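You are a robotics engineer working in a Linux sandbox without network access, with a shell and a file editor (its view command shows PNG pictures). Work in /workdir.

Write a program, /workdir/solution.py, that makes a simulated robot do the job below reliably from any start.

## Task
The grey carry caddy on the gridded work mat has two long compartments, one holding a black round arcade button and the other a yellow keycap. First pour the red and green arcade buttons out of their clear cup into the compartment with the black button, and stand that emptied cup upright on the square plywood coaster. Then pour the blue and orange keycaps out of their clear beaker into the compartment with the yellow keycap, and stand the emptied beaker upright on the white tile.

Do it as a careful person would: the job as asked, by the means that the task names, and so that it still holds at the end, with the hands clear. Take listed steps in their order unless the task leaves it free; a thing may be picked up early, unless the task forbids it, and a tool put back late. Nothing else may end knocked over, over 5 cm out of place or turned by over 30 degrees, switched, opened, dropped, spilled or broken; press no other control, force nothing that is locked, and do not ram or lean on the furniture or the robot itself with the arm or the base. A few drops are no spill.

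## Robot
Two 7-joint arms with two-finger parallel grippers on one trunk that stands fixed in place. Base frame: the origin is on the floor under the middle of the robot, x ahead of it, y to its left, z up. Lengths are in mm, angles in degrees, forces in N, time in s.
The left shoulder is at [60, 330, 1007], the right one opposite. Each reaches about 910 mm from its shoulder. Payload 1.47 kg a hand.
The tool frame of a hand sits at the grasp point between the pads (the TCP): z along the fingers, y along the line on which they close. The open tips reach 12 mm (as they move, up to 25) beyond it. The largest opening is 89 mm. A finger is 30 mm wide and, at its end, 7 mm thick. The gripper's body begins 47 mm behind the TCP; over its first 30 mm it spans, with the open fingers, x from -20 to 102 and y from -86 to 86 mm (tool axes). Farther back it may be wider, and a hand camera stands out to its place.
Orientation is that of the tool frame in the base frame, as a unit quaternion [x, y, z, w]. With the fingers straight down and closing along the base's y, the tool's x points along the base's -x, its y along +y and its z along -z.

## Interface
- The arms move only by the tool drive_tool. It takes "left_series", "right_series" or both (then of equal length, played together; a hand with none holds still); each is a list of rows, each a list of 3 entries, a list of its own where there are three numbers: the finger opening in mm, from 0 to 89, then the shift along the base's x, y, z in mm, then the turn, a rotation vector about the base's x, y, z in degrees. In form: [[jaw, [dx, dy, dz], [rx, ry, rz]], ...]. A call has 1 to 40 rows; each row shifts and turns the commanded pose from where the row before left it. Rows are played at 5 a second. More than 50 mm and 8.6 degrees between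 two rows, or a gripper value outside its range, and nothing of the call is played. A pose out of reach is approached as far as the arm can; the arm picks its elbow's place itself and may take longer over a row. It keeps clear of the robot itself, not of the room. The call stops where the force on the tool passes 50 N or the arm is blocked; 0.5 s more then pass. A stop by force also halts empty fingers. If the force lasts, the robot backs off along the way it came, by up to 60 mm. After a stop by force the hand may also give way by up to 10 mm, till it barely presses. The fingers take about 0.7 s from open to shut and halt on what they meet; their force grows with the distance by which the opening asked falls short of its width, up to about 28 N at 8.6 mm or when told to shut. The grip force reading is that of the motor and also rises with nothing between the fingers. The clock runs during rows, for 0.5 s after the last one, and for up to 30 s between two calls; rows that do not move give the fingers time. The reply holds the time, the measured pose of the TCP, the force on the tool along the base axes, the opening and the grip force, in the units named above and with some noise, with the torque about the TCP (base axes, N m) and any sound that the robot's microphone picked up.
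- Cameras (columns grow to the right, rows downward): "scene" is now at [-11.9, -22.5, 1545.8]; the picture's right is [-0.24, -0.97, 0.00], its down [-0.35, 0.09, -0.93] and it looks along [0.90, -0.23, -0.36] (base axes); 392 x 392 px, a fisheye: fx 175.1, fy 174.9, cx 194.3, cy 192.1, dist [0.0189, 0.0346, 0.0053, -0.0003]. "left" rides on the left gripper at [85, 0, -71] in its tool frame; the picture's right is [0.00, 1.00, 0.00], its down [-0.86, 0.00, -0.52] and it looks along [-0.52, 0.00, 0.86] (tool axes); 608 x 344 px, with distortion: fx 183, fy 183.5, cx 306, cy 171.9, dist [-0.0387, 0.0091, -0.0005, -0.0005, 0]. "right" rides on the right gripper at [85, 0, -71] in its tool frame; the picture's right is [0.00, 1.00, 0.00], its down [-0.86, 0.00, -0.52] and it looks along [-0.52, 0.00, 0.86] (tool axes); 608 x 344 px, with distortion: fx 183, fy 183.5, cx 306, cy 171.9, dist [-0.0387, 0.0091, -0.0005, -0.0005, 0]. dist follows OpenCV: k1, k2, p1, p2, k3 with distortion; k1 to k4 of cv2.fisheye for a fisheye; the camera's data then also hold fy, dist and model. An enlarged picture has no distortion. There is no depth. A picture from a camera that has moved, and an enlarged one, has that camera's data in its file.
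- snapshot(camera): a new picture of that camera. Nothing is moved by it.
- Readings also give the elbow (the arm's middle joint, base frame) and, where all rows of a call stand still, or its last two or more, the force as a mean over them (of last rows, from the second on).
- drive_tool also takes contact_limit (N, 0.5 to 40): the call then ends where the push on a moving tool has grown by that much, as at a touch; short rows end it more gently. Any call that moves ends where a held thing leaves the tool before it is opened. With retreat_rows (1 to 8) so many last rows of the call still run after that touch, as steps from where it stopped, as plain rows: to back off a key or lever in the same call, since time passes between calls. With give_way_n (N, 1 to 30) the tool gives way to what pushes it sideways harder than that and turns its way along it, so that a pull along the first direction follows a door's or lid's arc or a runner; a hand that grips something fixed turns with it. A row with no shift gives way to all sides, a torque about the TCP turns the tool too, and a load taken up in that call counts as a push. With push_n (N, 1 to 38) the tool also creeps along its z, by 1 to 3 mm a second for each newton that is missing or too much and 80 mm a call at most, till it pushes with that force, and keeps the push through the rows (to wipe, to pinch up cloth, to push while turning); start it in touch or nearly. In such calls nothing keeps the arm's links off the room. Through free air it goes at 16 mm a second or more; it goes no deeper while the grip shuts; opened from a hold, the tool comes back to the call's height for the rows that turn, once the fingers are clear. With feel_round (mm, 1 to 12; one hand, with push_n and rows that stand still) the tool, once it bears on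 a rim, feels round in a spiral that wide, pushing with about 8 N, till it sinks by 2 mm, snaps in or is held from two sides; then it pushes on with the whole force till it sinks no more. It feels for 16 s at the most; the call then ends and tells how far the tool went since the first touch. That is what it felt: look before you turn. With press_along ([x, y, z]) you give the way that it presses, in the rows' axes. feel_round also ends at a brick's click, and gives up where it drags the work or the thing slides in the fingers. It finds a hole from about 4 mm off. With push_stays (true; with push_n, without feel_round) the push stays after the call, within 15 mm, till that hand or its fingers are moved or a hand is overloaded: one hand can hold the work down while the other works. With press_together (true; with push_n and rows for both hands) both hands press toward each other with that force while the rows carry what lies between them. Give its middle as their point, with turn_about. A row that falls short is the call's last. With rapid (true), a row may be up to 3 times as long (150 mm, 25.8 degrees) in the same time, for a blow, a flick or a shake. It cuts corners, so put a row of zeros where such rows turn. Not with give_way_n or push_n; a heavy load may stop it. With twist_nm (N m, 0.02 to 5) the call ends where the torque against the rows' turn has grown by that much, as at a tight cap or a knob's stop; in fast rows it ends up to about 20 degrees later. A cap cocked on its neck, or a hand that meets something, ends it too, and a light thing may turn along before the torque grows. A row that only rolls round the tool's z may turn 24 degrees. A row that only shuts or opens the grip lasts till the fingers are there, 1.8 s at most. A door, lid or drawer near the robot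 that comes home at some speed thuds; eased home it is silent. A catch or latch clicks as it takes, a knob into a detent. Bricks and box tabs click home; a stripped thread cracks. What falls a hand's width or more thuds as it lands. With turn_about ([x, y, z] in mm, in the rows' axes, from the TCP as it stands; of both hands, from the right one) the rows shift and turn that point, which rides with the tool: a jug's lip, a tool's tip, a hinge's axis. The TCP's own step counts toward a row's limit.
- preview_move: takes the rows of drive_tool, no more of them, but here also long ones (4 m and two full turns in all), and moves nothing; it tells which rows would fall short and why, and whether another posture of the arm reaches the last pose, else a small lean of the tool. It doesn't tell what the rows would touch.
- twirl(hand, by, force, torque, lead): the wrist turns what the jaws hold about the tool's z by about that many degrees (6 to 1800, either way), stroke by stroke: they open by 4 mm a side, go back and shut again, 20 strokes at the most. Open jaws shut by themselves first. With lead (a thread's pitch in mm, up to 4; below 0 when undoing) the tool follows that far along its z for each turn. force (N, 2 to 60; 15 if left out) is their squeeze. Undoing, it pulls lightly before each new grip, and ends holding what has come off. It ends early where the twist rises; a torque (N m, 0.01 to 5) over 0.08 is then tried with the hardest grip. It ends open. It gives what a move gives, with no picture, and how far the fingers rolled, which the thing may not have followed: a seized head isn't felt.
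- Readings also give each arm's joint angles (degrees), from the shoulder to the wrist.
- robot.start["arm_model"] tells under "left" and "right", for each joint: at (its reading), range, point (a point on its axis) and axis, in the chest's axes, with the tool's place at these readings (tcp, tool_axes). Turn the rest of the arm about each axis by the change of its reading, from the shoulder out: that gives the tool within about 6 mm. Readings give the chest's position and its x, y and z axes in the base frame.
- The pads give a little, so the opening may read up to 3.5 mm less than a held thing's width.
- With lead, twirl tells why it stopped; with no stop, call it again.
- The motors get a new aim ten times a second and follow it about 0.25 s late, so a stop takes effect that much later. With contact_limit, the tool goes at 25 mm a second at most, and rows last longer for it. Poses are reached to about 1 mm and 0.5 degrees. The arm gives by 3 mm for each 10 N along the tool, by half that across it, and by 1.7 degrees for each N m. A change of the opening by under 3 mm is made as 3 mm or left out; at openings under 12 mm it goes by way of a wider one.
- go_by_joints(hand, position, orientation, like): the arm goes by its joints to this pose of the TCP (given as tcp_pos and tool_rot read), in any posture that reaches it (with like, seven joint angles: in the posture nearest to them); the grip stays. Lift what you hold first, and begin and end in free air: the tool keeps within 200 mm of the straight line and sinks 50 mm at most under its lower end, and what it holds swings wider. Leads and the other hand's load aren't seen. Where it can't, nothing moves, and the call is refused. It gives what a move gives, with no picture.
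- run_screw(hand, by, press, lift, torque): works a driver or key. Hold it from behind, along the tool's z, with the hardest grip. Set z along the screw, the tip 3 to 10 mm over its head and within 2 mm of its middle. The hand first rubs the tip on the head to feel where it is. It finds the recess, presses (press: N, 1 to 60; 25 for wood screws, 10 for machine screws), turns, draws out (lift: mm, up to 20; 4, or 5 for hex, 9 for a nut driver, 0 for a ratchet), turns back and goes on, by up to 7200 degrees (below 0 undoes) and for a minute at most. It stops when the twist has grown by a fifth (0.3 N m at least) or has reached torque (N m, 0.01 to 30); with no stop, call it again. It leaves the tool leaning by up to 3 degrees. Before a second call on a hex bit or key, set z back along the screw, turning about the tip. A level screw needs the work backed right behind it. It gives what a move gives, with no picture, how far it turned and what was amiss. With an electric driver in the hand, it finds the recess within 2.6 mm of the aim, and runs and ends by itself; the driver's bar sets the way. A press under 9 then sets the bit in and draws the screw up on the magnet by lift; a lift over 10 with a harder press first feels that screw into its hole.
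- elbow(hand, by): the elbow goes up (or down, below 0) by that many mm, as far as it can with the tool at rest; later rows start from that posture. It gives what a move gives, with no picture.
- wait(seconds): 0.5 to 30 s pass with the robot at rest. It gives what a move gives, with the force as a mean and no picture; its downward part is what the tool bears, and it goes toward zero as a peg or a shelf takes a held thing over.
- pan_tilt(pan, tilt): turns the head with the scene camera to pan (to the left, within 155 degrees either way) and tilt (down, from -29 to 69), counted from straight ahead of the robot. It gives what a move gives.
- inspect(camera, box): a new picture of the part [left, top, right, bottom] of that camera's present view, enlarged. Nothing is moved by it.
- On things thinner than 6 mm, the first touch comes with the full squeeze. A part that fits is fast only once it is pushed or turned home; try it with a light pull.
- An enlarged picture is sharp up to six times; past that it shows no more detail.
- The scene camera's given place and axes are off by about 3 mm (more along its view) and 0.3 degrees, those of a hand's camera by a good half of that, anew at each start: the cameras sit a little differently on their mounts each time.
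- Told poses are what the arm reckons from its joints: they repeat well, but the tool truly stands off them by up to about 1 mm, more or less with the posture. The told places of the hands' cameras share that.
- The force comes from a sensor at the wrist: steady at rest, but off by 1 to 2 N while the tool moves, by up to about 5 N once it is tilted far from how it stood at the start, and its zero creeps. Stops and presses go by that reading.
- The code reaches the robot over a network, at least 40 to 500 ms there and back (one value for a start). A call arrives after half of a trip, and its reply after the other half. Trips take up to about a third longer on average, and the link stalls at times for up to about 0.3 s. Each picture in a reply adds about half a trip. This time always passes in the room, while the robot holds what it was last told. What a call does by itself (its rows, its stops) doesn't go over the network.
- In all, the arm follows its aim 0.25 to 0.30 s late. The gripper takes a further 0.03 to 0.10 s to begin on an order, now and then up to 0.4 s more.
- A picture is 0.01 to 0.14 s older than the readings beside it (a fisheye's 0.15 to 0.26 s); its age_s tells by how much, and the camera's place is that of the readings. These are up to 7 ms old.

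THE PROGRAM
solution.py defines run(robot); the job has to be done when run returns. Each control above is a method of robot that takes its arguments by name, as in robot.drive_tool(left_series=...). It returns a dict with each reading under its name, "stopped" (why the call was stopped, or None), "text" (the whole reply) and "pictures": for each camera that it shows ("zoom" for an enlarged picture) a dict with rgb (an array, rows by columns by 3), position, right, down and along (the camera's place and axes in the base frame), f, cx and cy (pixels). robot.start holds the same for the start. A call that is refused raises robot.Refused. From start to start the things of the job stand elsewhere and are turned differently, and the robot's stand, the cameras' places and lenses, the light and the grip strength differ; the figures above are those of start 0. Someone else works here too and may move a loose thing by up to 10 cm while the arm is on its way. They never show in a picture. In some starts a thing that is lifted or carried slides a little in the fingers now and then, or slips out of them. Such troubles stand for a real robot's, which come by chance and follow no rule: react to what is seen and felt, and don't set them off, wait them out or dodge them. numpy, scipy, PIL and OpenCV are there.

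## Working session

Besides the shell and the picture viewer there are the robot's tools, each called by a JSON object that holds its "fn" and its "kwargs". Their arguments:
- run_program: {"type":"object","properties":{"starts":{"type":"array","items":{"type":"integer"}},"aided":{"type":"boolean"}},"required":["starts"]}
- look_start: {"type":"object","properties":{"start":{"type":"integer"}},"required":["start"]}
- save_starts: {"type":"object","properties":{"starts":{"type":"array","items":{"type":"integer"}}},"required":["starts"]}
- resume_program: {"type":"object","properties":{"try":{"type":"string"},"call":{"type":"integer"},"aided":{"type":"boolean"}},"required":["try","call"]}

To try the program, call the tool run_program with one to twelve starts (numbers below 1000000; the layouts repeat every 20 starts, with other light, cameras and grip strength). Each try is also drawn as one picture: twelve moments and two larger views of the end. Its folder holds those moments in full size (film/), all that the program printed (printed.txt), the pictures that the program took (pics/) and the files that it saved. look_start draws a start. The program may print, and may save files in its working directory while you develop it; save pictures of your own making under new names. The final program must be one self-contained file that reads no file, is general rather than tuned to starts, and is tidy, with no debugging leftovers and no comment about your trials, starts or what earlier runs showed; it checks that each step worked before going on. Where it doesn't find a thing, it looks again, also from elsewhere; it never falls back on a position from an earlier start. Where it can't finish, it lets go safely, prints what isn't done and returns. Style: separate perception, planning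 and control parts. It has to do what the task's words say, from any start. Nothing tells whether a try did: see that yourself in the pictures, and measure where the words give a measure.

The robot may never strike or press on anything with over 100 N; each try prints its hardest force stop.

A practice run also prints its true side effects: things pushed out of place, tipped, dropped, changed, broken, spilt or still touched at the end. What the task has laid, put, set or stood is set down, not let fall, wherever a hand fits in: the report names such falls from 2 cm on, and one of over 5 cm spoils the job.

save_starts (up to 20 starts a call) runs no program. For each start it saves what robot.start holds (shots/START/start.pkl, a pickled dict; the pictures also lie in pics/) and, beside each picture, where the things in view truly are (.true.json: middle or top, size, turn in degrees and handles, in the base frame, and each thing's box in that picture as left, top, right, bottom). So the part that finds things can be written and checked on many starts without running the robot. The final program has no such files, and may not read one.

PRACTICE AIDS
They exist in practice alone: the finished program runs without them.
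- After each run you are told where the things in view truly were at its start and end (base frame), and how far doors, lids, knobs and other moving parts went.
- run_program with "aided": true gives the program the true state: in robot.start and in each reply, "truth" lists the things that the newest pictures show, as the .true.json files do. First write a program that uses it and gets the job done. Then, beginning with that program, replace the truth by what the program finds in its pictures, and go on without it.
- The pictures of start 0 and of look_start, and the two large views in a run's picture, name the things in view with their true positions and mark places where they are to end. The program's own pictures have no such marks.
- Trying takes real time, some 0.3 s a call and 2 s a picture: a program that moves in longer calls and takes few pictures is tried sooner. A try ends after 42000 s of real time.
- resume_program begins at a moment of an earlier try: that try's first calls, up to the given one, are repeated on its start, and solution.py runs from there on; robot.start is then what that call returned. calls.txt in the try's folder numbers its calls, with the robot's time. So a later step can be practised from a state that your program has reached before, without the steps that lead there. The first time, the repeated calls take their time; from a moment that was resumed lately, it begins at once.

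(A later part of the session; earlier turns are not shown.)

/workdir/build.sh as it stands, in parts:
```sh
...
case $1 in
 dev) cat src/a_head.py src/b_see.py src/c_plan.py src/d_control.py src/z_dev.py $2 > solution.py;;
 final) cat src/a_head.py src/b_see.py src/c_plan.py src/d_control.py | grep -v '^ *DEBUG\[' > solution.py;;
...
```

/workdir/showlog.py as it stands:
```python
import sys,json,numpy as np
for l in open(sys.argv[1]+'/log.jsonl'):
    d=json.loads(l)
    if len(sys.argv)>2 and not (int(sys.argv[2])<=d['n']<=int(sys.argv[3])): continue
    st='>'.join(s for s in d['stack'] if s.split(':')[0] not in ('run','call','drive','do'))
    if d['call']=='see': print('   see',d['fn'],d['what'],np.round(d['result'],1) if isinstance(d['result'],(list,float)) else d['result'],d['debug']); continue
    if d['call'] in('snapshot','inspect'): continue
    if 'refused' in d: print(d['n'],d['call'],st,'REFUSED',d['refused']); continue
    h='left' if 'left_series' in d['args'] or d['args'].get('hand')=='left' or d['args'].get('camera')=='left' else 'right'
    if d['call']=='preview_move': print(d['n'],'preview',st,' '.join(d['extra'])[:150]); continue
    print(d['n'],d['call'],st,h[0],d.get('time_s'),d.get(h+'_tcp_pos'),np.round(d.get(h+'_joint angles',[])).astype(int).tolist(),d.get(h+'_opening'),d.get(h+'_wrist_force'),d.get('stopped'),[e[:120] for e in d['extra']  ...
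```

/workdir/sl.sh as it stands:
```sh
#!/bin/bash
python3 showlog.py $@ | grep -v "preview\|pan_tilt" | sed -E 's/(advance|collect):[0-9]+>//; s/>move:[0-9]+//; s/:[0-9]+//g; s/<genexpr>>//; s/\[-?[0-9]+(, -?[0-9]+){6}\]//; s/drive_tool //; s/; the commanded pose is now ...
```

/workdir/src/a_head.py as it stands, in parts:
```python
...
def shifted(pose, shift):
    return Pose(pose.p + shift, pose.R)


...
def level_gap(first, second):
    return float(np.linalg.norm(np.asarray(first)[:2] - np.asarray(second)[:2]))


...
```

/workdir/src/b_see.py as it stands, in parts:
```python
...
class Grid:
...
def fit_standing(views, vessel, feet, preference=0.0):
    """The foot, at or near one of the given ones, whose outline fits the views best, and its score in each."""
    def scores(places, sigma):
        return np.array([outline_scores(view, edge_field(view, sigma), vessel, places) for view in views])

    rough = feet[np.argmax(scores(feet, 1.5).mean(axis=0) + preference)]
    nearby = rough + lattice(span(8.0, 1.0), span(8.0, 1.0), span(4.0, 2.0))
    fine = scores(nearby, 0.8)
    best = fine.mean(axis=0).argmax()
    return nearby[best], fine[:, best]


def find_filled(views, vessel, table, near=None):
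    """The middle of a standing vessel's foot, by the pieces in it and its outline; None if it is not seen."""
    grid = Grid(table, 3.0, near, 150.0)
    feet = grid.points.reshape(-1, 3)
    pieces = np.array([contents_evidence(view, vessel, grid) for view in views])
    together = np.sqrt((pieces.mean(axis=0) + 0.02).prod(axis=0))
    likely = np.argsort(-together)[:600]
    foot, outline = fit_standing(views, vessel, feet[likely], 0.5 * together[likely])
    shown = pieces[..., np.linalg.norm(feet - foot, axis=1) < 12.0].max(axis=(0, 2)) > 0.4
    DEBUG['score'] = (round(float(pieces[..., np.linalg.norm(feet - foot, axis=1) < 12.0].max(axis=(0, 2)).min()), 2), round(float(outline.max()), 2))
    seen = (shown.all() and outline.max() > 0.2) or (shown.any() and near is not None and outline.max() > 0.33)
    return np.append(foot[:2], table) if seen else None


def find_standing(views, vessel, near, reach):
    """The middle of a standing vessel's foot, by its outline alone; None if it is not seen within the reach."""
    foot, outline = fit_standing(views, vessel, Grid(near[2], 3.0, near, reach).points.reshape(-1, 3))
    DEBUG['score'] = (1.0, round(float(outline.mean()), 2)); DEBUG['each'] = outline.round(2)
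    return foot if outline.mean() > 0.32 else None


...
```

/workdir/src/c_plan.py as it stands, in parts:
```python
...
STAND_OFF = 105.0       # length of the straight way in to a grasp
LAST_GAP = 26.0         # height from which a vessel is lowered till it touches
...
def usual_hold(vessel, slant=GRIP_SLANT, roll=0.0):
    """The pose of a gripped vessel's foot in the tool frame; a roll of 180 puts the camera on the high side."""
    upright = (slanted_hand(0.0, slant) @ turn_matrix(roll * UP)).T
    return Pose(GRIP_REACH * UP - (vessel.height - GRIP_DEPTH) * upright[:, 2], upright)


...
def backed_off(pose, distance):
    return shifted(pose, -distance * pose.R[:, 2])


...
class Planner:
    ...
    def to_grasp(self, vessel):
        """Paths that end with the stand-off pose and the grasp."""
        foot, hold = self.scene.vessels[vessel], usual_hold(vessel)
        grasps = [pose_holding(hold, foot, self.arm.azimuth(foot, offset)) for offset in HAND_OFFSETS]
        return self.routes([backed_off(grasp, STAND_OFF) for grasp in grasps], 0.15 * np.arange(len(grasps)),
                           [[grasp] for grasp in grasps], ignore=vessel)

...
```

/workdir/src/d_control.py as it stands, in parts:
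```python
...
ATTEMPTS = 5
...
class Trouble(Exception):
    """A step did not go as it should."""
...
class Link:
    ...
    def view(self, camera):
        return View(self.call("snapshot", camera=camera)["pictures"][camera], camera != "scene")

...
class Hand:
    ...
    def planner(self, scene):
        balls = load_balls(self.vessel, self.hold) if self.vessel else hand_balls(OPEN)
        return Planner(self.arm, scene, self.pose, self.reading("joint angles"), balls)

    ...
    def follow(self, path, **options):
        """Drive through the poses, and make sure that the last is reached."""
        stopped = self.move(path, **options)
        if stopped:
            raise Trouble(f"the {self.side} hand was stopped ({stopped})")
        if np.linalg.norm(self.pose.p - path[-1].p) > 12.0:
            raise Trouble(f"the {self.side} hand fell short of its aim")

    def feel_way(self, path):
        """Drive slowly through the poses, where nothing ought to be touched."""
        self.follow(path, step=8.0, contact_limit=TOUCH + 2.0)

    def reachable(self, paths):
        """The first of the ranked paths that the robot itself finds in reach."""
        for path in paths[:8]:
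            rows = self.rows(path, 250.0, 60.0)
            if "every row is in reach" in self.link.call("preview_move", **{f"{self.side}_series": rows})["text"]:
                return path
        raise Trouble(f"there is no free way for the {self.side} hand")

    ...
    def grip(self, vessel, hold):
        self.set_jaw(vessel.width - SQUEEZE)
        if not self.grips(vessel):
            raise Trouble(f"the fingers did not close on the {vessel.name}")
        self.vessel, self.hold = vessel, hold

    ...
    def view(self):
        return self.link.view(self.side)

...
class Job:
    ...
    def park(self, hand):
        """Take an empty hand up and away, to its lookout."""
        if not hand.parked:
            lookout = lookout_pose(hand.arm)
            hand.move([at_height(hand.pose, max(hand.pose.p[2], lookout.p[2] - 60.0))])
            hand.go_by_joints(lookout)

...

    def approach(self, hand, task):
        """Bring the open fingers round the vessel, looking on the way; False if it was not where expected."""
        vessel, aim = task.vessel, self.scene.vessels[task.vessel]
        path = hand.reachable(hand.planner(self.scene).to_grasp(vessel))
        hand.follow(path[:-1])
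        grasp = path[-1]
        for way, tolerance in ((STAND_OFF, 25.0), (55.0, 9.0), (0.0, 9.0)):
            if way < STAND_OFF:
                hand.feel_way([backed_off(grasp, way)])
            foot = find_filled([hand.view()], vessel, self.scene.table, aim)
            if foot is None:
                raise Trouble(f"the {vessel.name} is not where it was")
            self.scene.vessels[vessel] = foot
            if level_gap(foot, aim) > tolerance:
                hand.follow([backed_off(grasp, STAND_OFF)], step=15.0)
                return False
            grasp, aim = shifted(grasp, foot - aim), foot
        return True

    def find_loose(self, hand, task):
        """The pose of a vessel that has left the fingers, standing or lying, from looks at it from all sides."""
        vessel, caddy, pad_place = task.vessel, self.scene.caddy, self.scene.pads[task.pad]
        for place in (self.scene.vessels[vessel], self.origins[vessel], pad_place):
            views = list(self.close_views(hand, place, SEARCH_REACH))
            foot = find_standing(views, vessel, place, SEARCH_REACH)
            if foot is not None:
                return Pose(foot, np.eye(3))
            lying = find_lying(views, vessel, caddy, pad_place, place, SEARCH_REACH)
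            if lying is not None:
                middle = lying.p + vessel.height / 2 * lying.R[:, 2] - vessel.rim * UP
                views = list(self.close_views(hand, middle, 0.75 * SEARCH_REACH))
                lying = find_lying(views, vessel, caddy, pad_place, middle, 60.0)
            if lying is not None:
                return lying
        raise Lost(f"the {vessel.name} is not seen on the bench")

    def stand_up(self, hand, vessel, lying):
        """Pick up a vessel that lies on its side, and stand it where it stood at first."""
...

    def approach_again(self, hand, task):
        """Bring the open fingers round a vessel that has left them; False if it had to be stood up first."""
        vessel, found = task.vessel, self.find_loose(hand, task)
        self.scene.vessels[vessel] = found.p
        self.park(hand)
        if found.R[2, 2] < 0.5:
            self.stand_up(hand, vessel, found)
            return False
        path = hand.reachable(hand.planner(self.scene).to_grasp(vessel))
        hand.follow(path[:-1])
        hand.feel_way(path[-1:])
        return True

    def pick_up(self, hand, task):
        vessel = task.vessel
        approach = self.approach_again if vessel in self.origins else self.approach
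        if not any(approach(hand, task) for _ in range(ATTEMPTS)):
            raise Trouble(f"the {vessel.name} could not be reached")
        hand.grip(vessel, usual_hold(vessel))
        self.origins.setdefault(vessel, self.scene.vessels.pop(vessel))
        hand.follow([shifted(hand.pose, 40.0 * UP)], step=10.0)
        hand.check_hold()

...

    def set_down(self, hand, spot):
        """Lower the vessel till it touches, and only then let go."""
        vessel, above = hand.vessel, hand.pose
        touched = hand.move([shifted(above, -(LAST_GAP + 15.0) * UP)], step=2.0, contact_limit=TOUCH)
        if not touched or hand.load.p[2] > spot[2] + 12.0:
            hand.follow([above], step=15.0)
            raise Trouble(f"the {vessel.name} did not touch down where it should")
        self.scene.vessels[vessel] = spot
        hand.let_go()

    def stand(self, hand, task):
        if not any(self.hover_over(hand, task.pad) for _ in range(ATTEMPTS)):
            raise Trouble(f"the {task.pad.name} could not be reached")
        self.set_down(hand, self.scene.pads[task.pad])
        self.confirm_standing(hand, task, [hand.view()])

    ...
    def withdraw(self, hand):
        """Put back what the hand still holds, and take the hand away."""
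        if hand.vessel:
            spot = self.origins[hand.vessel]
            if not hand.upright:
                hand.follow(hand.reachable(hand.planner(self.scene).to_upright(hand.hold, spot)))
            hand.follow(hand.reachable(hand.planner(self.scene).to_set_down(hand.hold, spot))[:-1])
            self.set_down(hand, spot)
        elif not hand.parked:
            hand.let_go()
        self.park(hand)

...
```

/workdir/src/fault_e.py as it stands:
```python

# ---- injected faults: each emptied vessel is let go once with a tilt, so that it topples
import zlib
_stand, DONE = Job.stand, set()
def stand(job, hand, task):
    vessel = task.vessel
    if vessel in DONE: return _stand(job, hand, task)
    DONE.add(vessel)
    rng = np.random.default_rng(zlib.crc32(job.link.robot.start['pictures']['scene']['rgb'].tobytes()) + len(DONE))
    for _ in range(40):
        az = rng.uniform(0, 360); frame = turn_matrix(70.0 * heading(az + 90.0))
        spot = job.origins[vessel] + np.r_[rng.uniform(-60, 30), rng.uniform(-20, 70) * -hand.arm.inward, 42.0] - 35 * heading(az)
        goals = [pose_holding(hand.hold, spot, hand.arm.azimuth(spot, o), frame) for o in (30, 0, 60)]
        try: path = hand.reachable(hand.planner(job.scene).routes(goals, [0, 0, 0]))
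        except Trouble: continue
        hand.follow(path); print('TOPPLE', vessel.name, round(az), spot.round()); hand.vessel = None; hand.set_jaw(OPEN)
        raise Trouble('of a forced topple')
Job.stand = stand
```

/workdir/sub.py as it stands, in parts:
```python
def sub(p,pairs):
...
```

```bash
cd /workdir && ./sl.sh runs/022_start7 > /tmp/l7; n=$(grep -n "force on the tool passed" /tmp/l7 | head -1 | cut -d: -f1); sed -n "$((n-14)),$((n+8))p" /tmp/l7; echo; grep -n "did not\|find_lying\|find_standing" /tmp/l7 | cut -c1-200; echo; ./sl.sh runs/022_start5 | sed -n '/find_lying/,$p' | tail -32 | head -20
```

```text
145 pick_up>follow l 249.2 [666.2, 139.5, 924.1]  70.4 [-0.1, -0.1, -1.1]
   see find_hold ['beaker'] [47.4 -1.  54.6] {'score': 0.58, 'change': [-3.0, -1.0, 0.0, 1.0]}
148 pour>bring_over>carry>follow l 251.6 [666.1, 139.9, 1024.9]  70.4 [-0.3, -0.1, -1.1]
   see find_hold ['beaker'] [47.4  0.  54.6] {'score': 0.54, 'change': [-3.0, 0.0, 0.0, 1.0]}
   see find_caddy [] [ 702. -126.  810.    0.] {'score': 0.9407793581485748}
153 pour>bring_over>carry>follow l 258.4 [732.8, -52.0, 1025.8]  70.4 [-0.4, -0.2, -0.9]
   see find_hold ['beaker'] [48.2  0.  52.7] {'score': 0.54, 'change': [-3.0, 0.0, -1.0, 2.0]}
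   see find_caddy [] [ 702. -126.  810.    0.] {'score': 0.773353099822998}
158 pour>tip>follow l 271.4 [705.3, -52.0, 987.3]  70.4 [-0.2, -0.3, -1.3] None ['heard: thud']
159 pour>tip>follow l 272.6 [698.3, -52.7, 984.3]  70.4 [0.0, 0.0, -1.1] None ['heard: thud']
160 wait pour>tip r 274.1 [499.5, -379.5, 1202.2]  88.9 [1.2, -0.1, -0.2]
161 pour>tip>follow l 281.0 [732.2, -52.0, 1025.9]  70.4 [-0.4, -0.1, -1.0]
   see find_hold ['beaker'] [48.2  0.  52.7] {'score': 0.53, 'change': [-3.0, 0.0, -1.0, 2.0]}
   see holds_pieces ['beaker'] False {'share': [0.0, 0.0]}
188 stand>follow l 289.5 [611.5, 127.3, 878.2]  70.4 [-1.1, 0.1, 1.9] stopped in row 27 (left hand): the force on the tool passed its limit at 50 N (the readings are from after the stop) ['stops so fa
190 recover>withdraw>follow l 294.1 [663.7, 135.1, 952.1]  70.4 [-0.4, 0.2, -0.7] None ['stops so far: 1, the hardest at 50 N']
192 recover>withdraw>follow l 296.1 [665.8, 137.6, 906.9]  70.4 [-0.1, 0.1, -1.0] None ['stops so far: 1, the hardest at 50 N']
193 recover>withdraw>set_down l 299.4 [665.0, 137.0, 885.9]  70.4 [-0.3, 0.1, 0.6] stopped in row 14 (left hand): the force on the tool changed by as much as was asked; the commanded pose now lies on 
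194 recover>withdraw>set_down>let_go>set_jaw l 300.8 [664.9, 137.0, 885.9]  88.4 [-0.5, 0.1, 0.1] None ['stops so far: 1, the hardest at 50 N']
195 recover>withdraw>set_down>let_go l 303.1 [612.8, 194.2, 957.0]  88.4 [-0.2, -0.4, 0.1] None ['stops so far: 1, the hardest at 50 N']
196 recover>withdraw>park l 305.1 [613.3, 194.2, 1141.5]  88.4 [0.1, -0.1, -0.1] None ['stops so far: 1, the hardest at 50 N']
197 go_by_joints recover>withdraw>park>go_by_joints l 310.9 [499.9, 379.8, 1202.0]  88.4 [0.1, -0.2, -0.2] None ['stops so far: 1, the hardest at 50 N']
   see find_caddy [] [ 702. -126.  810.    0.] {'score': 0.7346918731927872}

48:   see find_standing ['cup'] None {'score': [1.0, 0.18], 'each': [0.2, 0.22, 0.21, 0.08]}
49:   see find_lying ['cup'] [ 613.9 -405.7  842. ] {'score': [1.0, 0.48], 'both': [0.48, 0.19], 'az': 162.0}
54:   see find_lying ['cup'] [ 613.9 -405.7  842. ] {'score': [1.0, 0.44], 'both': [0.44, 0.28], 'az': 162.0}
73:   see find_standing ['cup'] [ 656. -406.  814.] {'score': [1.0, 0.56], 'each': [0.58, 0.61, 0.51, 0.53]}
89:   see find_standing ['cup'] [ 686.5 -511.   817. ] {'score': [1.0, 0.4], 'each': [0.4]}
131:   see find_standing ['beaker'] [670. 131. 810.] {'score': [1.0, 0.53], 'each': [0.5, 0.56, 0.55, 0.5]}
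146:   see find_standing ['beaker'] [729.  80. 810.] {'score': [1.0, 0.43], 'each': [0.39, 0.48, 0.42, 0.43]}
162:   see find_standing ['beaker'] [538.  173.5 821. ] {'score': [1.0, 0.46], 'each': [0.46]}
172:   see find_standing ['cup'] [ 683.5 -511.   819. ] {'score': [1.0, 0.53], 'each': [0.53]}

   see find_lying ['cup'] [ 617.6 -263.2  845. ] {'score': [1.0, 0.55], 'both': [0.55, 0.29], 'az': 296.0}
65 pick_up>approach_again>find_loose>close_views>follow r 119.5 [577.3, -300.6, 1025.8]  88.8 [0.2, 0.0, 0.3]
69 pick_up>approach_again>find_loose>close_views>follow r 121.5 [608.4, -277.2, 1030.3]  88.8 [0.2, 0.6, -0.3]
73 pick_up>approach_again>find_loose>close_views>follow r 126.8 [574.7, -262.0, 1019.8]  88.8 [0.6, 0.1, 0.0]
77 pick_up>approach_again>find_loose>close_views>follow r 130.3 [578.6, -343.8, 1019.2]  88.8 [0.4, -0.1, 0.1]
   see find_lying ['cup'] [ 617.8 -263.9  845. ] {'score': [1.0, 0.51], 'both': [0.51, 0.23], 'az': 298.0}
80 pick_up>approach_again>park r 134.3 [578.1, -343.7, 1142.5]  88.8 [0.6, 0.1, 0.7]
81 go_by_joints pick_up>approach_again>park>go_by_joints r 137.4 [500.2, -380.5, 1201.7]  88.8 [0.5, 0.1, 0.6]
82 pick_up>approach_again>stand_up>centre_wrist>follow r 143.1 [500.3, -379.9, 1201.5]  88.8 [0.2, -0.2, 0.2]
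84 pick_up>approach_again>stand_up>follow r 147.4 [667.1, -355.8, 954.8]  88.8 [-0.1, 0.1, 0.5]
85 pick_up>approach_again>stand_up>feel_way>follow r 152.4 [647.6, -319.7, 855.9]  88.8 [0.0, 0.4, 0.4]
86 pick_up>approach_again>stand_up>grip>set_jaw r 154.9 [647.8, -319.8, 855.9]  73.6 [-0.9, 0.4, 3.0]
87 pick_up>approach_again>stand_up>follow r 157.0 [646.0, -319.3, 916.8]  73.6 [-0.4, -0.2, 0.2]
89 pick_up>approach_again>stand_up>withdraw>follow r 163.4 [576.7, -283.1, 944.7]  73.6 [-0.4, -0.3, 0.5]
91 pick_up>approach_again>stand_up>withdraw>follow r 166.7 [573.2, -281.9, 902.2]  73.6 [0.6, -0.4, 1.0]
92 pick_up>approach_again>stand_up>withdraw>set_down r 167.7 [573.2, -281.9, 902.2]  73.6 [0.6, -0.6, 1.5] stopped in row 2 (right hand): the force on the tool changed by as much as was asked; the com
93 pick_up>approach_again>stand_up>withdraw>set_down>follow r 168.5 [573.3, -281.9, 902.2]  73.6 [0.6, -0.5, 0.7]
95 recover>withdraw>follow r 171.1 [573.3, -282.4, 902.2]  73.6 [0.1, -0.3, 1.6]
96 recover>withdraw>set_down r 172.2 [573.4, -282.4, 902.1]  73.6 [0.8, 0.0, 1.1] stopped in row 3 (right hand): the force on the tool changed by as much as was asked; the commanded pose now lies on t
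97 recover>withdraw>set_down>follow r 173.0 [573.2, -282.3, 902.1]  73.6 [0.4, 0.0, 0.7]
```

View /workdir/runs/022_start5/film.png

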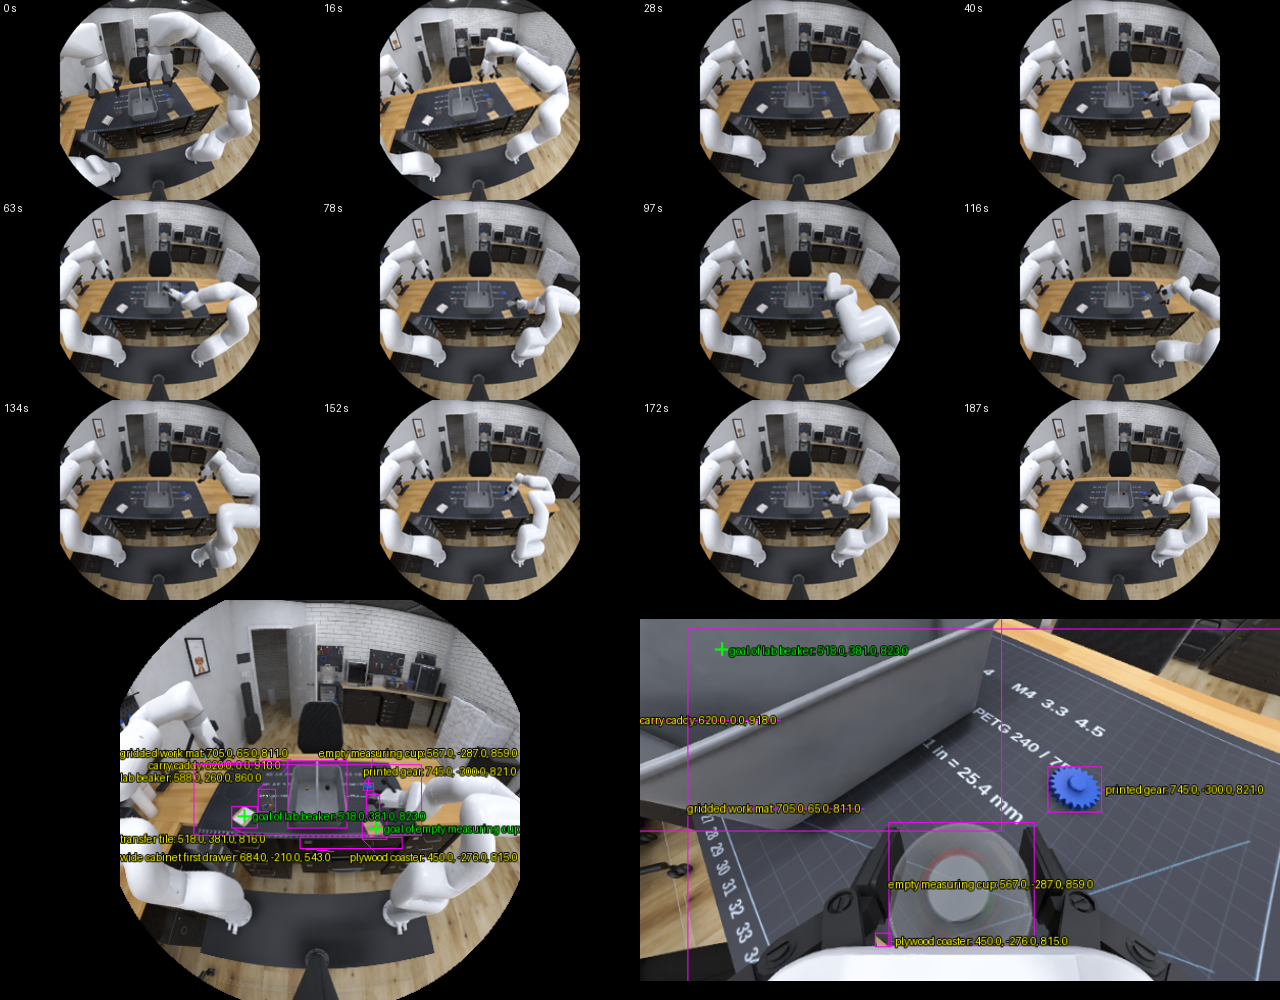

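```bash
cd /workdir && sed -n '126,137p' /tmp/l7 | cut -c1-150; python3 - <<'EOF'
import json
for r,lo,hi,name,h in (('022_start7',196,232,'lab beaker','left'),('022_start5',78,95,'empty measuring cup','right')):
  for l in open(f'/workdir/runs/{r}/log.jsonl'):
    d=json.loads(l)
    if lo<=d['n']<=hi and d['call'] not in('see','preview_move'):
        t=[(t['centre'],t['tilt']) for t in d.get('truth') or [] if t['name']==name]
        print(d['n'],d['call'],d['stack'][-3:-1],d.get(h+'_tcp_pos'),d.get(h+'_opening'),d.get(h+'_wrist_force'),t,d['extra'][1:] if 'heard' in str(d['extra']) else '')
EOF
```

```text
   see find_caddy [] [ 702. -126.  810.    0.] {'score': 0.7346918731927872}
203 pick_up>approach_again>find_loose>close_views>follow l 317.9 [612.6, 147.5, 1023.0]  88.4 [-0.3, 0.0, 0.1] None ['stops so far: 1, the hardest at 
207 pick_up>approach_again>find_loose>close_views>follow l 319.8 [636.5, 116.2, 1028.6]  88.4 [0.1, -0.1, -0.2] None ['stops so far: 1, the hardest at
211 pick_up>approach_again>find_loose>close_views>follow l 323.2 [598.9, 110.9, 1018.6]  88.4 [-0.2, 0.3, 0.2] None ['stops so far: 1, the hardest at 
215 pick_up>approach_again>find_loose>close_views>follow l 328.2 [622.6, 204.3, 1012.3]  88.4 [-0.5, -0.1, -0.1] None ['stops so far: 1, the hardest a
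   see find_standing ['beaker'] [670. 131. 810.] {'score': [1.0, 0.53], 'each': [0.5, 0.56, 0.55, 0.5]}
218 pick_up>approach_again>park l 331.2 [623.1, 204.0, 1142.4]  88.4 [-0.4, 0.0, 0.0] None ['stops so far: 1, the hardest at 50 N']
219 go_by_joints pick_up>approach_again>park>go_by_joints l 333.8 [499.5, 380.0, 1202.0]  88.4 [-0.2, 0.1, 0.2] None ['stops so far: 1, the hardest at
221 pick_up>approach_again>follow l 337.0 [629.8, 197.7, 959.1]  88.4 [-0.3, 0.1, -0.2] None ['stops so far: 1, the hardest at 50 N']
222 pick_up>approach_again>feel_way>follow l 341.8 [667.3, 134.2, 884.6]  88.4 [-0.3, -0.5, 0.3] None ['stops so far: 1, the hardest at 50 N']
223 pick_up>grip>set_jaw l 343.4 [667.2, 135.0, 884.4]  52.4 [-0.4, 0.1, 0.0] None ['stops so far: 1, the hardest at 50 N']
224 recover>withdraw>let_go>set_jaw l 345.4 [667.2, 135.0, 884.4]  88.4 [-0.4, 0.1, 0.1] None ['stops so far: 1, the hardest at 50 N']
196 drive_tool ['withdraw:1346', 'park:1125'] [613.3, 194.2, 1141.5] 88.4 [0.1, -0.1, -0.1] [([669.0, 131.0, 860.0], 0)] 
197 go_by_joints ['withdraw:1346', 'park:1126'] [499.9, 379.8, 1202.0] 88.4 [0.1, -0.2, -0.2] [([669.0, 131.0, 860.0], 0)] 
198 pan_tilt ['locate_caddy:1058', 'search:1050'] [500.1, 379.6, 1202.0] 88.4 [0.0, -0.1, 0.0] [([669.0, 131.0, 860.0], 0)] 
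199 inspect ['search:1050', 'overview:1039'] None None None [([669.0, 131.0, 860.0], 0)] 
200 snapshot ['overview:1043', 'view:1008'] None None None [([669.0, 131.0, 860.0], 0)] 
201 snapshot ['overview:1043', 'view:1008'] None None None [([669.0, 131.0, 860.0], 0)] 
203 drive_tool ['close_views:1098', 'follow:958'] [612.6, 147.5, 1023.0] 88.4 [-0.3, 0.0, 0.1] [([669.0, 131.0, 860.0], 0)] 
204 snapshot ['view_of:1012', 'view:1008'] None None None [([669.0, 131.0, 860.0], 0)] 
205 inspect ['close_views:1099', 'view_of:1012'] None None None [([669.0, 131.0, 860.0], 0)] 
207 drive_tool ['close_views:1098', 'follow:958'] [636.5, 116.2, 1028.6] 88.4 [0.1, -0.1, -0.2] [([669.0, 131.0, 860.0], 0)] 
208 snapshot ['view_of:1012', 'view:1008'] None None None [([669.0, 131.0, 860.0], 0)] 
209 inspect ['close_views:1099', 'view_of:1012'] None None None [([669.0, 131.0, 860.0], 0)] 
211 drive_tool ['close_views:1098', 'follow:958'] [598.9, 110.9, 1018.6] 88.4 [-0.2, 0.3, 0.2] [([669.0, 131.0, 860.0], 0)] 
212 snapshot ['view_of:1012', 'view:1008'] None None None [([669.0, 131.0, 860.0], 0)] 
213 inspect ['close_views:1099', 'view_of:1012'] None None None [([669.0, 131.0, 860.0], 0)] 
215 drive_tool ['close_views:1098', 'follow:958'] [622.6, 204.3, 1012.3] 88.4 [-0.5, -0.1, -0.1] [([669.0, 131.0, 860.0], 0)] 
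216 snapshot ['view_of:1012', 'view:1008'] None None None [([669.0, 131.0, 860.0], 0)] 
217 inspect ['close_views:1099', 'view_of:1012'] None None None [([669.0, 131.0, 860.0], 0)] 
218 drive_tool ['approach_again:1182', 'park:1125'] [623.1, 204.0, 1142.4] 88.4 [-0.4, 0.0, 0.0] [([669.0, 131.0, 860.0], 0)] 
219 go_by_joints ['approach_again:1182', 'park:1126'] [499.5, 380.0, 1202.0] 88.4 [-0.2, 0.1, 0.2] [([669.0, 131.0, 860.0], 0)] 
221 drive_tool ['approach_again:1187', 'follow:958'] [629.8, 197.7, 959.1] 88.4 [-0.3, 0.1, -0.2] [([670.0, 130.0, 860.0], 0)] 
222 drive_tool ['feel_way:966', 'follow:958'] [667.3, 134.2, 884.6] 88.4 [-0.3, -0.5, 0.3] [([728.0, 80.0, 860.0], 0)] 
223 drive_tool ['pick_up:1196', 'grip:994'] [667.2, 135.0, 884.4] 52.4 [-0.4, 0.1, 0.0] [([728.0, 80.0, 860.0], 0)] 
224 drive_tool ['withdraw:1345', 'let_go:1002'] [667.2, 135.0, 884.4] 88.4 [-0.4, 0.1, 0.1] [([728.0, 80.0, 860.0], 0)] 
225 drive_tool ['withdraw:1345', 'let_go:1005'] [628.6, 198.3, 958.3] 88.4 [-0.3, -0.1, 0.2] [([728.0, 80.0, 860.0], 0)] 
226 drive_tool ['withdraw:1346', 'park:1125'] [628.2, 198.1, 1143.0] 88.4 [-0.2, 0.0, 0.0] [([728.0, 80.0, 860.0], 0)] 
227 go_by_joints ['withdraw:1346', 'park:1126'] [500.1, 379.9, 1202.5] 88.4 [-0.3, -0.2, -0.1] [([728.0, 80.0, 860.0], 0)] 
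228 pan_tilt ['locate_caddy:1058', 'search:1050'] [500.1, 379.9, 1202.5] 88.4 [0.0, 0.1, -0.2] [([728.0, 80.0, 860.0], 0)] 
229 inspect ['search:1050', 'overview:1039'] None None None [([728.0, 80.0, 860.0], 0)] 
230 snapshot ['overview:1043', 'view:1008'] None None None [([728.0, 80.0, 860.0], 0)] 
231 snapshot ['overview:1043', 'view:1008'] None None None [([728.0, 80.0, 860.0], 0)] 
78 snapshot ['view_of:1012', 'view:1008'] None None None [([638.0, -301.0, 847.0], 85)] 
79 inspect ['close_views:1099', 'view_of:1012'] None None None [([638.0, -301.0, 847.0], 85)] 
80 drive_tool ['approach_again:1182', 'park:1125'] [578.1, -343.7, 1142.5] 88.8 [0.6, 0.1, 0.7] [([638.0, -301.0, 847.0], 85)] 
81 go_by_joints ['approach_again:1182', 'park:1126'] [500.2, -380.5, 1201.7] 88.8 [0.5, 0.1, 0.6] [([638.0, -301.0, 847.0], 85)] 
82 drive_tool ['centre_wrist:984', 'follow:958'] [500.3, -379.9, 1201.5] 88.8 [0.2, -0.2, 0.2] [([638.0, -301.0, 847.0], 85)] 
84 drive_tool ['stand_up:1171', 'follow:958'] [667.1, -355.8, 954.8] 88.8 [-0.1, 0.1, 0.5] [([638.0, -301.0, 847.0], 85)] 
85 drive_tool ['feel_way:966', 'follow:958'] [647.6, -319.7, 855.9] 88.8 [0.0, 0.4, 0.4] [([638.0, -301.0, 847.0], 85)] 
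86 drive_tool ['stand_up:1173', 'grip:994'] [647.8, -319.8, 855.9] 73.6 [-0.9, 0.4, 3.0] [([638.0, -301.0, 847.0], 85)] 
87 drive_tool ['stand_up:1175', 'follow:958'] [646.0, -319.3, 916.8] 73.6 [-0.4, -0.2, 0.2] [([636.0, -300.0, 907.0], 85)] 
89 drive_tool ['withdraw:1341', 'follow:958'] [576.7, -283.1, 944.7] 73.6 [-0.4, -0.3, 0.5] [([577.0, -276.0, 922.0], 1)] 
91 drive_tool ['withdraw:1342', 'follow:958'] [573.2, -281.9, 902.2] 73.6 [0.6, -0.4, 1.0] [([567.0, -286.0, 859.0], 7)] 
92 drive_tool ['withdraw:1343', 'set_down:1269'] [573.2, -281.9, 902.2] 73.6 [0.6, -0.6, 1.5] [([567.0, -286.0, 859.0], 7)] 
93 drive_tool ['set_down:1271', 'follow:958'] [573.3, -281.9, 902.2] 73.6 [0.6, -0.5, 0.7] [([567.0, -286.0, 859.0], 7)] 
95 drive_tool ['withdraw:1342', 'follow:958'] [573.3, -282.4, 902.2] 73.6 [0.1, -0.3, 1.6] [([567.0, -287.0, 859.0], 7)] 
```

```bash
cd /workdir && python3 - <<'EOF'
import json,glob,numpy as np
sc={0:[],1:[],2:[]}
for r in sorted(glob.glob('runs/*')):
    try: L=[json.loads(l) for l in open(r+'/log.jsonl')]
    except Exception: continue
    t0={}; last=None; k=0
    for d in L:
        st=[s.split(':')[0] for s in d['stack']]
        if d['call']=='drive_tool':
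            h='left' if 'left_series' in d['args'] else 'right'
            if 'grip' in st: t0[h]=d['time_s']; last=None
            if d.get('stopped') and 'force' not in d['stopped']: print(r[5:],d['n'],h,st[3:-1][-4:],f"t+{d['time_s']-t0.get(h,0):.0f}",d[h+'_tcp_pos'],d['stopped'][:70])
            where=st
        if d.get('fn')=='find_hold':
            c=np.array(d['debug']['change'])
            if last is not None and np.linalg.norm((c-last)[:3])>6: print('   slide',r[5:],d['n'],d['what'],where[3:-1][-4:],(c-last).tolist())
            last=c
        if d.get('fn')=='find_filled' and int(r[5:8])>=12 and d['n']>12 and d['result'] and 'approach' in where:
            sc[k%3].append(d['debug']['score'][1]); k+=1
for k in sc: print(k,len(sc[k]),np.percentile(sc[k],[0,5,50]))
EOF
```

```text
   slide 009_start21 42 ['cup'] ['pour', 'tip', 'follow'] [-10.0, 2.0, -6.0, 2.0]
010_start26 72 left ['pour', 'bring_over', 'carry', 'follow'] t+5 [586.7, 262.8, 1033.9] stopped in row 5 (left hand): the held thing left the tool; the comman
   slide 010_start29 28 ['cup'] ['pour', 'bring_over', 'carry', 'follow'] [-8.0, 0.0, 5.0, 7.0]
   slide 010_start29 36 ['cup'] ['advance', 'pour', 'tip', 'follow'] [-6.0, 0.0, -8.0, -0.5]
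   slide 010_start29 83 ['beaker'] ['stand', '<genexpr>', 'hover_over', 'follow'] [6.0, 1.0, 2.0, -3.0]
   slide 010_start31 28 ['cup'] ['pour', 'bring_over', 'carry', 'follow'] [-3.0, 0.0, 11.0, 12.0]
   slide 010_start31 36 ['cup'] ['advance', 'pour', 'tip', 'follow'] [2.0, 1.0, -13.0, -7.0]
   slide 010_start33 36 ['cup'] ['advance', 'pour', 'tip', 'follow'] [-9.0, -2.0, -12.0, 1.0]
   slide 011_start35 33 ['cup'] ['bring_over', 'bring_over', 'carry', 'follow'] [-6.0, -1.0, -1.0, 3.0]
   slide 011_start35 49 ['cup'] ['stand', '<genexpr>', 'hover_over', 'follow'] [-6.0, 1.0, -3.0, 4.0]
   slide 011_start35 56 ['cup'] ['stand', '<genexpr>', 'hover_over', 'follow'] [-1.0, 0.0, 8.0, 7.5]
   slide 011_start35 58 ['cup'] ['stand', '<genexpr>', 'hover_over', 'follow'] [6.0, 0.0, 2.0, 0.5]
   slide 012_start43 53 ['cup'] ['advance', 'pour', 'tip', 'follow'] [-8.0, -1.0, -3.0, 4.5]
012_start53 38 right ['stand', '<genexpr>', 'hover_over', 'follow'] t+38 [559.1, -370.0, 1017.3] stopped in row 13 (right hand): the held thing left the tool; the comm
013_start52 77 left ['bring_over', 'carry', 'follow'] t+9 [691.8, 19.3, 1065.2] stopped in row 8 (left hand): the held thing left the tool; the comman
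   slide 014_start52 36 ['cup'] ['advance', 'pour', 'tip', 'follow'] [-7.0, 0.0, -8.0, -0.5]
014_start53 38 right ['stand', '<genexpr>', 'hover_over', 'follow'] t+38 [570.4, -400.9, 902.5] stopped in row 20 (right hand): the held thing left the tool; the comm
   slide 014_start53 69 ['cup'] ['stand', '<genexpr>', 'hover_over', 'follow'] [-10.0, -1.0, 2.0, 2.5]
   slide 015_start12 28 ['cup'] ['pour', 'bring_over', 'carry', 'follow'] [-7.0, 2.0, -7.0, 4.0]
   slide 015_start12 47 ['cup'] ['advance', 'pour', 'tip', 'follow'] [-7.0, -1.0, -2.0, -7.0]
017_start62 90 left ['pour', 'bring_over', 'carry', 'follow'] t+4 [677.9, 14.2, 1026.2] stopped in row 4 (left hand): the held thing left the tool; the comman
   slide 018_start1 58 ['cup'] ['bring_over', 'carry', 'follow', 'move'] [1.0, 0.0, -9.0, 0.0]
   slide 018_start1 80 ['cup'] ['<genexpr>', 'hover_over', 'follow', 'move'] [-6.0, -1.0, 2.0, -1.0]
019_start14 38 right ['follow'] t+42 [636.7, -505.3, 969.5] stopped in row 14 (right hand): the held thing left the tool; the comm
0 46 [0.38   0.4225 0.48  ]
1 46 [0.37   0.4025 0.49  ]
2 46 [0.34 0.36 0.41]
```

```bash
cd /workdir && python3 - <<'EOF'
from sub import sub
sub('b_see.py',[
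('''    """The foot, at or near one of the given ones, whose outline fits the views best, and its score in each."""''',
 '''    """The foot, near one of the given ones and on its level, whose outline fits the views best, and its scores."""'''),
('    return nearby[best], fine[:, best]','    return np.append(nearby[best, :2], rough[2]), fine[:, best]'),
('    return np.append(foot[:2], table) if seen else None','    return foot if seen else None'),
])
sub('d_control.py',[
(('    def approach(self','    def find_loose('),'''    def sight(self, hand, vessel, aim):
        """Where the hand sees a standing vessel: at first by its pieces, once it has been handled by its outline."""
        if vessel in self.origins:
            foot = find_standing([hand.view()], vessel, aim, 30.0)
        else:
            foot = find_filled([hand.view()], vessel, self.scene.table, aim)
        if foot is None:
            raise Trouble(f"the {vessel.name} is not where it was")
        return foot

    def approach(self, hand, vessel):
        """Bring the open fingers round the vessel, looking on the way; False if it was not where expected."""
        aim = self.scene.vessels[vessel]
        *way_there, grasp = hand.reachable(hand.planner(self.scene).to_grasp(vessel))
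        hand.follow(way_there)
        for way, tolerance in ((STAND_OFF, 25.0), (55.0, 9.0), (0.0, 9.0)):
            if way < STAND_OFF:
                hand.feel_way([backed_off(grasp, way)])
            foot = self.scene.vessels[vessel] = self.sight(hand, vessel, aim)
            if level_gap(foot, aim) > tolerance:
                hand.follow([backed_off(grasp, STAND_OFF)], step=15.0)
                return False
            grasp, aim = shifted(grasp, foot - aim), foot
        return True

'''),
(('    def approach_again(','        hand.grip(vessel, usual_hold(vessel))'),'''    def retrieve(self, hand, task):
        """Find a vessel that has left the fingers, and stand it up if it lies on its side."""
        found = self.find_loose(hand, task)
        self.scene.vessels[task.vessel] = found.p
        self.park(hand)
        if found.R[2, 2] < 0.5:
            self.stand_up(hand, task.vessel, found)

    def pick_up(self, hand, task):
        vessel = task.vessel
        if vessel in self.origins:
            self.retrieve(hand, task)
        if not any(self.approach(hand, vessel) for _ in range(ATTEMPTS)):
            raise Trouble(f"the {vessel.name} could not be reached")
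'''),
('''    def set_down(self, hand, spot):
        """Lower the vessel till it touches, and only then let go."""''','''    def set_down(self, hand, spot, leeway):
        """Lower the vessel till it touches, at most `leeway` earlier than expected, and only then let go."""'''),
('spot[2] + 12.0:','spot[2] + leeway:'),
('self.set_down(hand, self.scene.pads[task.pad])','self.set_down(hand, self.scene.pads[task.pad], 12.0)'),
('            self.set_down(hand, spot)\n','            self.set_down(hand, spot, 2 * LAST_GAP)\n'),
])
EOF
python3 - <<'EOF'
s=open('/workdir/src/fault_e.py').read()
s=s.replace("42.0] - 35","52.0] - 35")
open('/workdir/src/fault_e.py','w').write(s)
EOF
./build.sh dev src/fault_c.py
```

```text
(no output)
```

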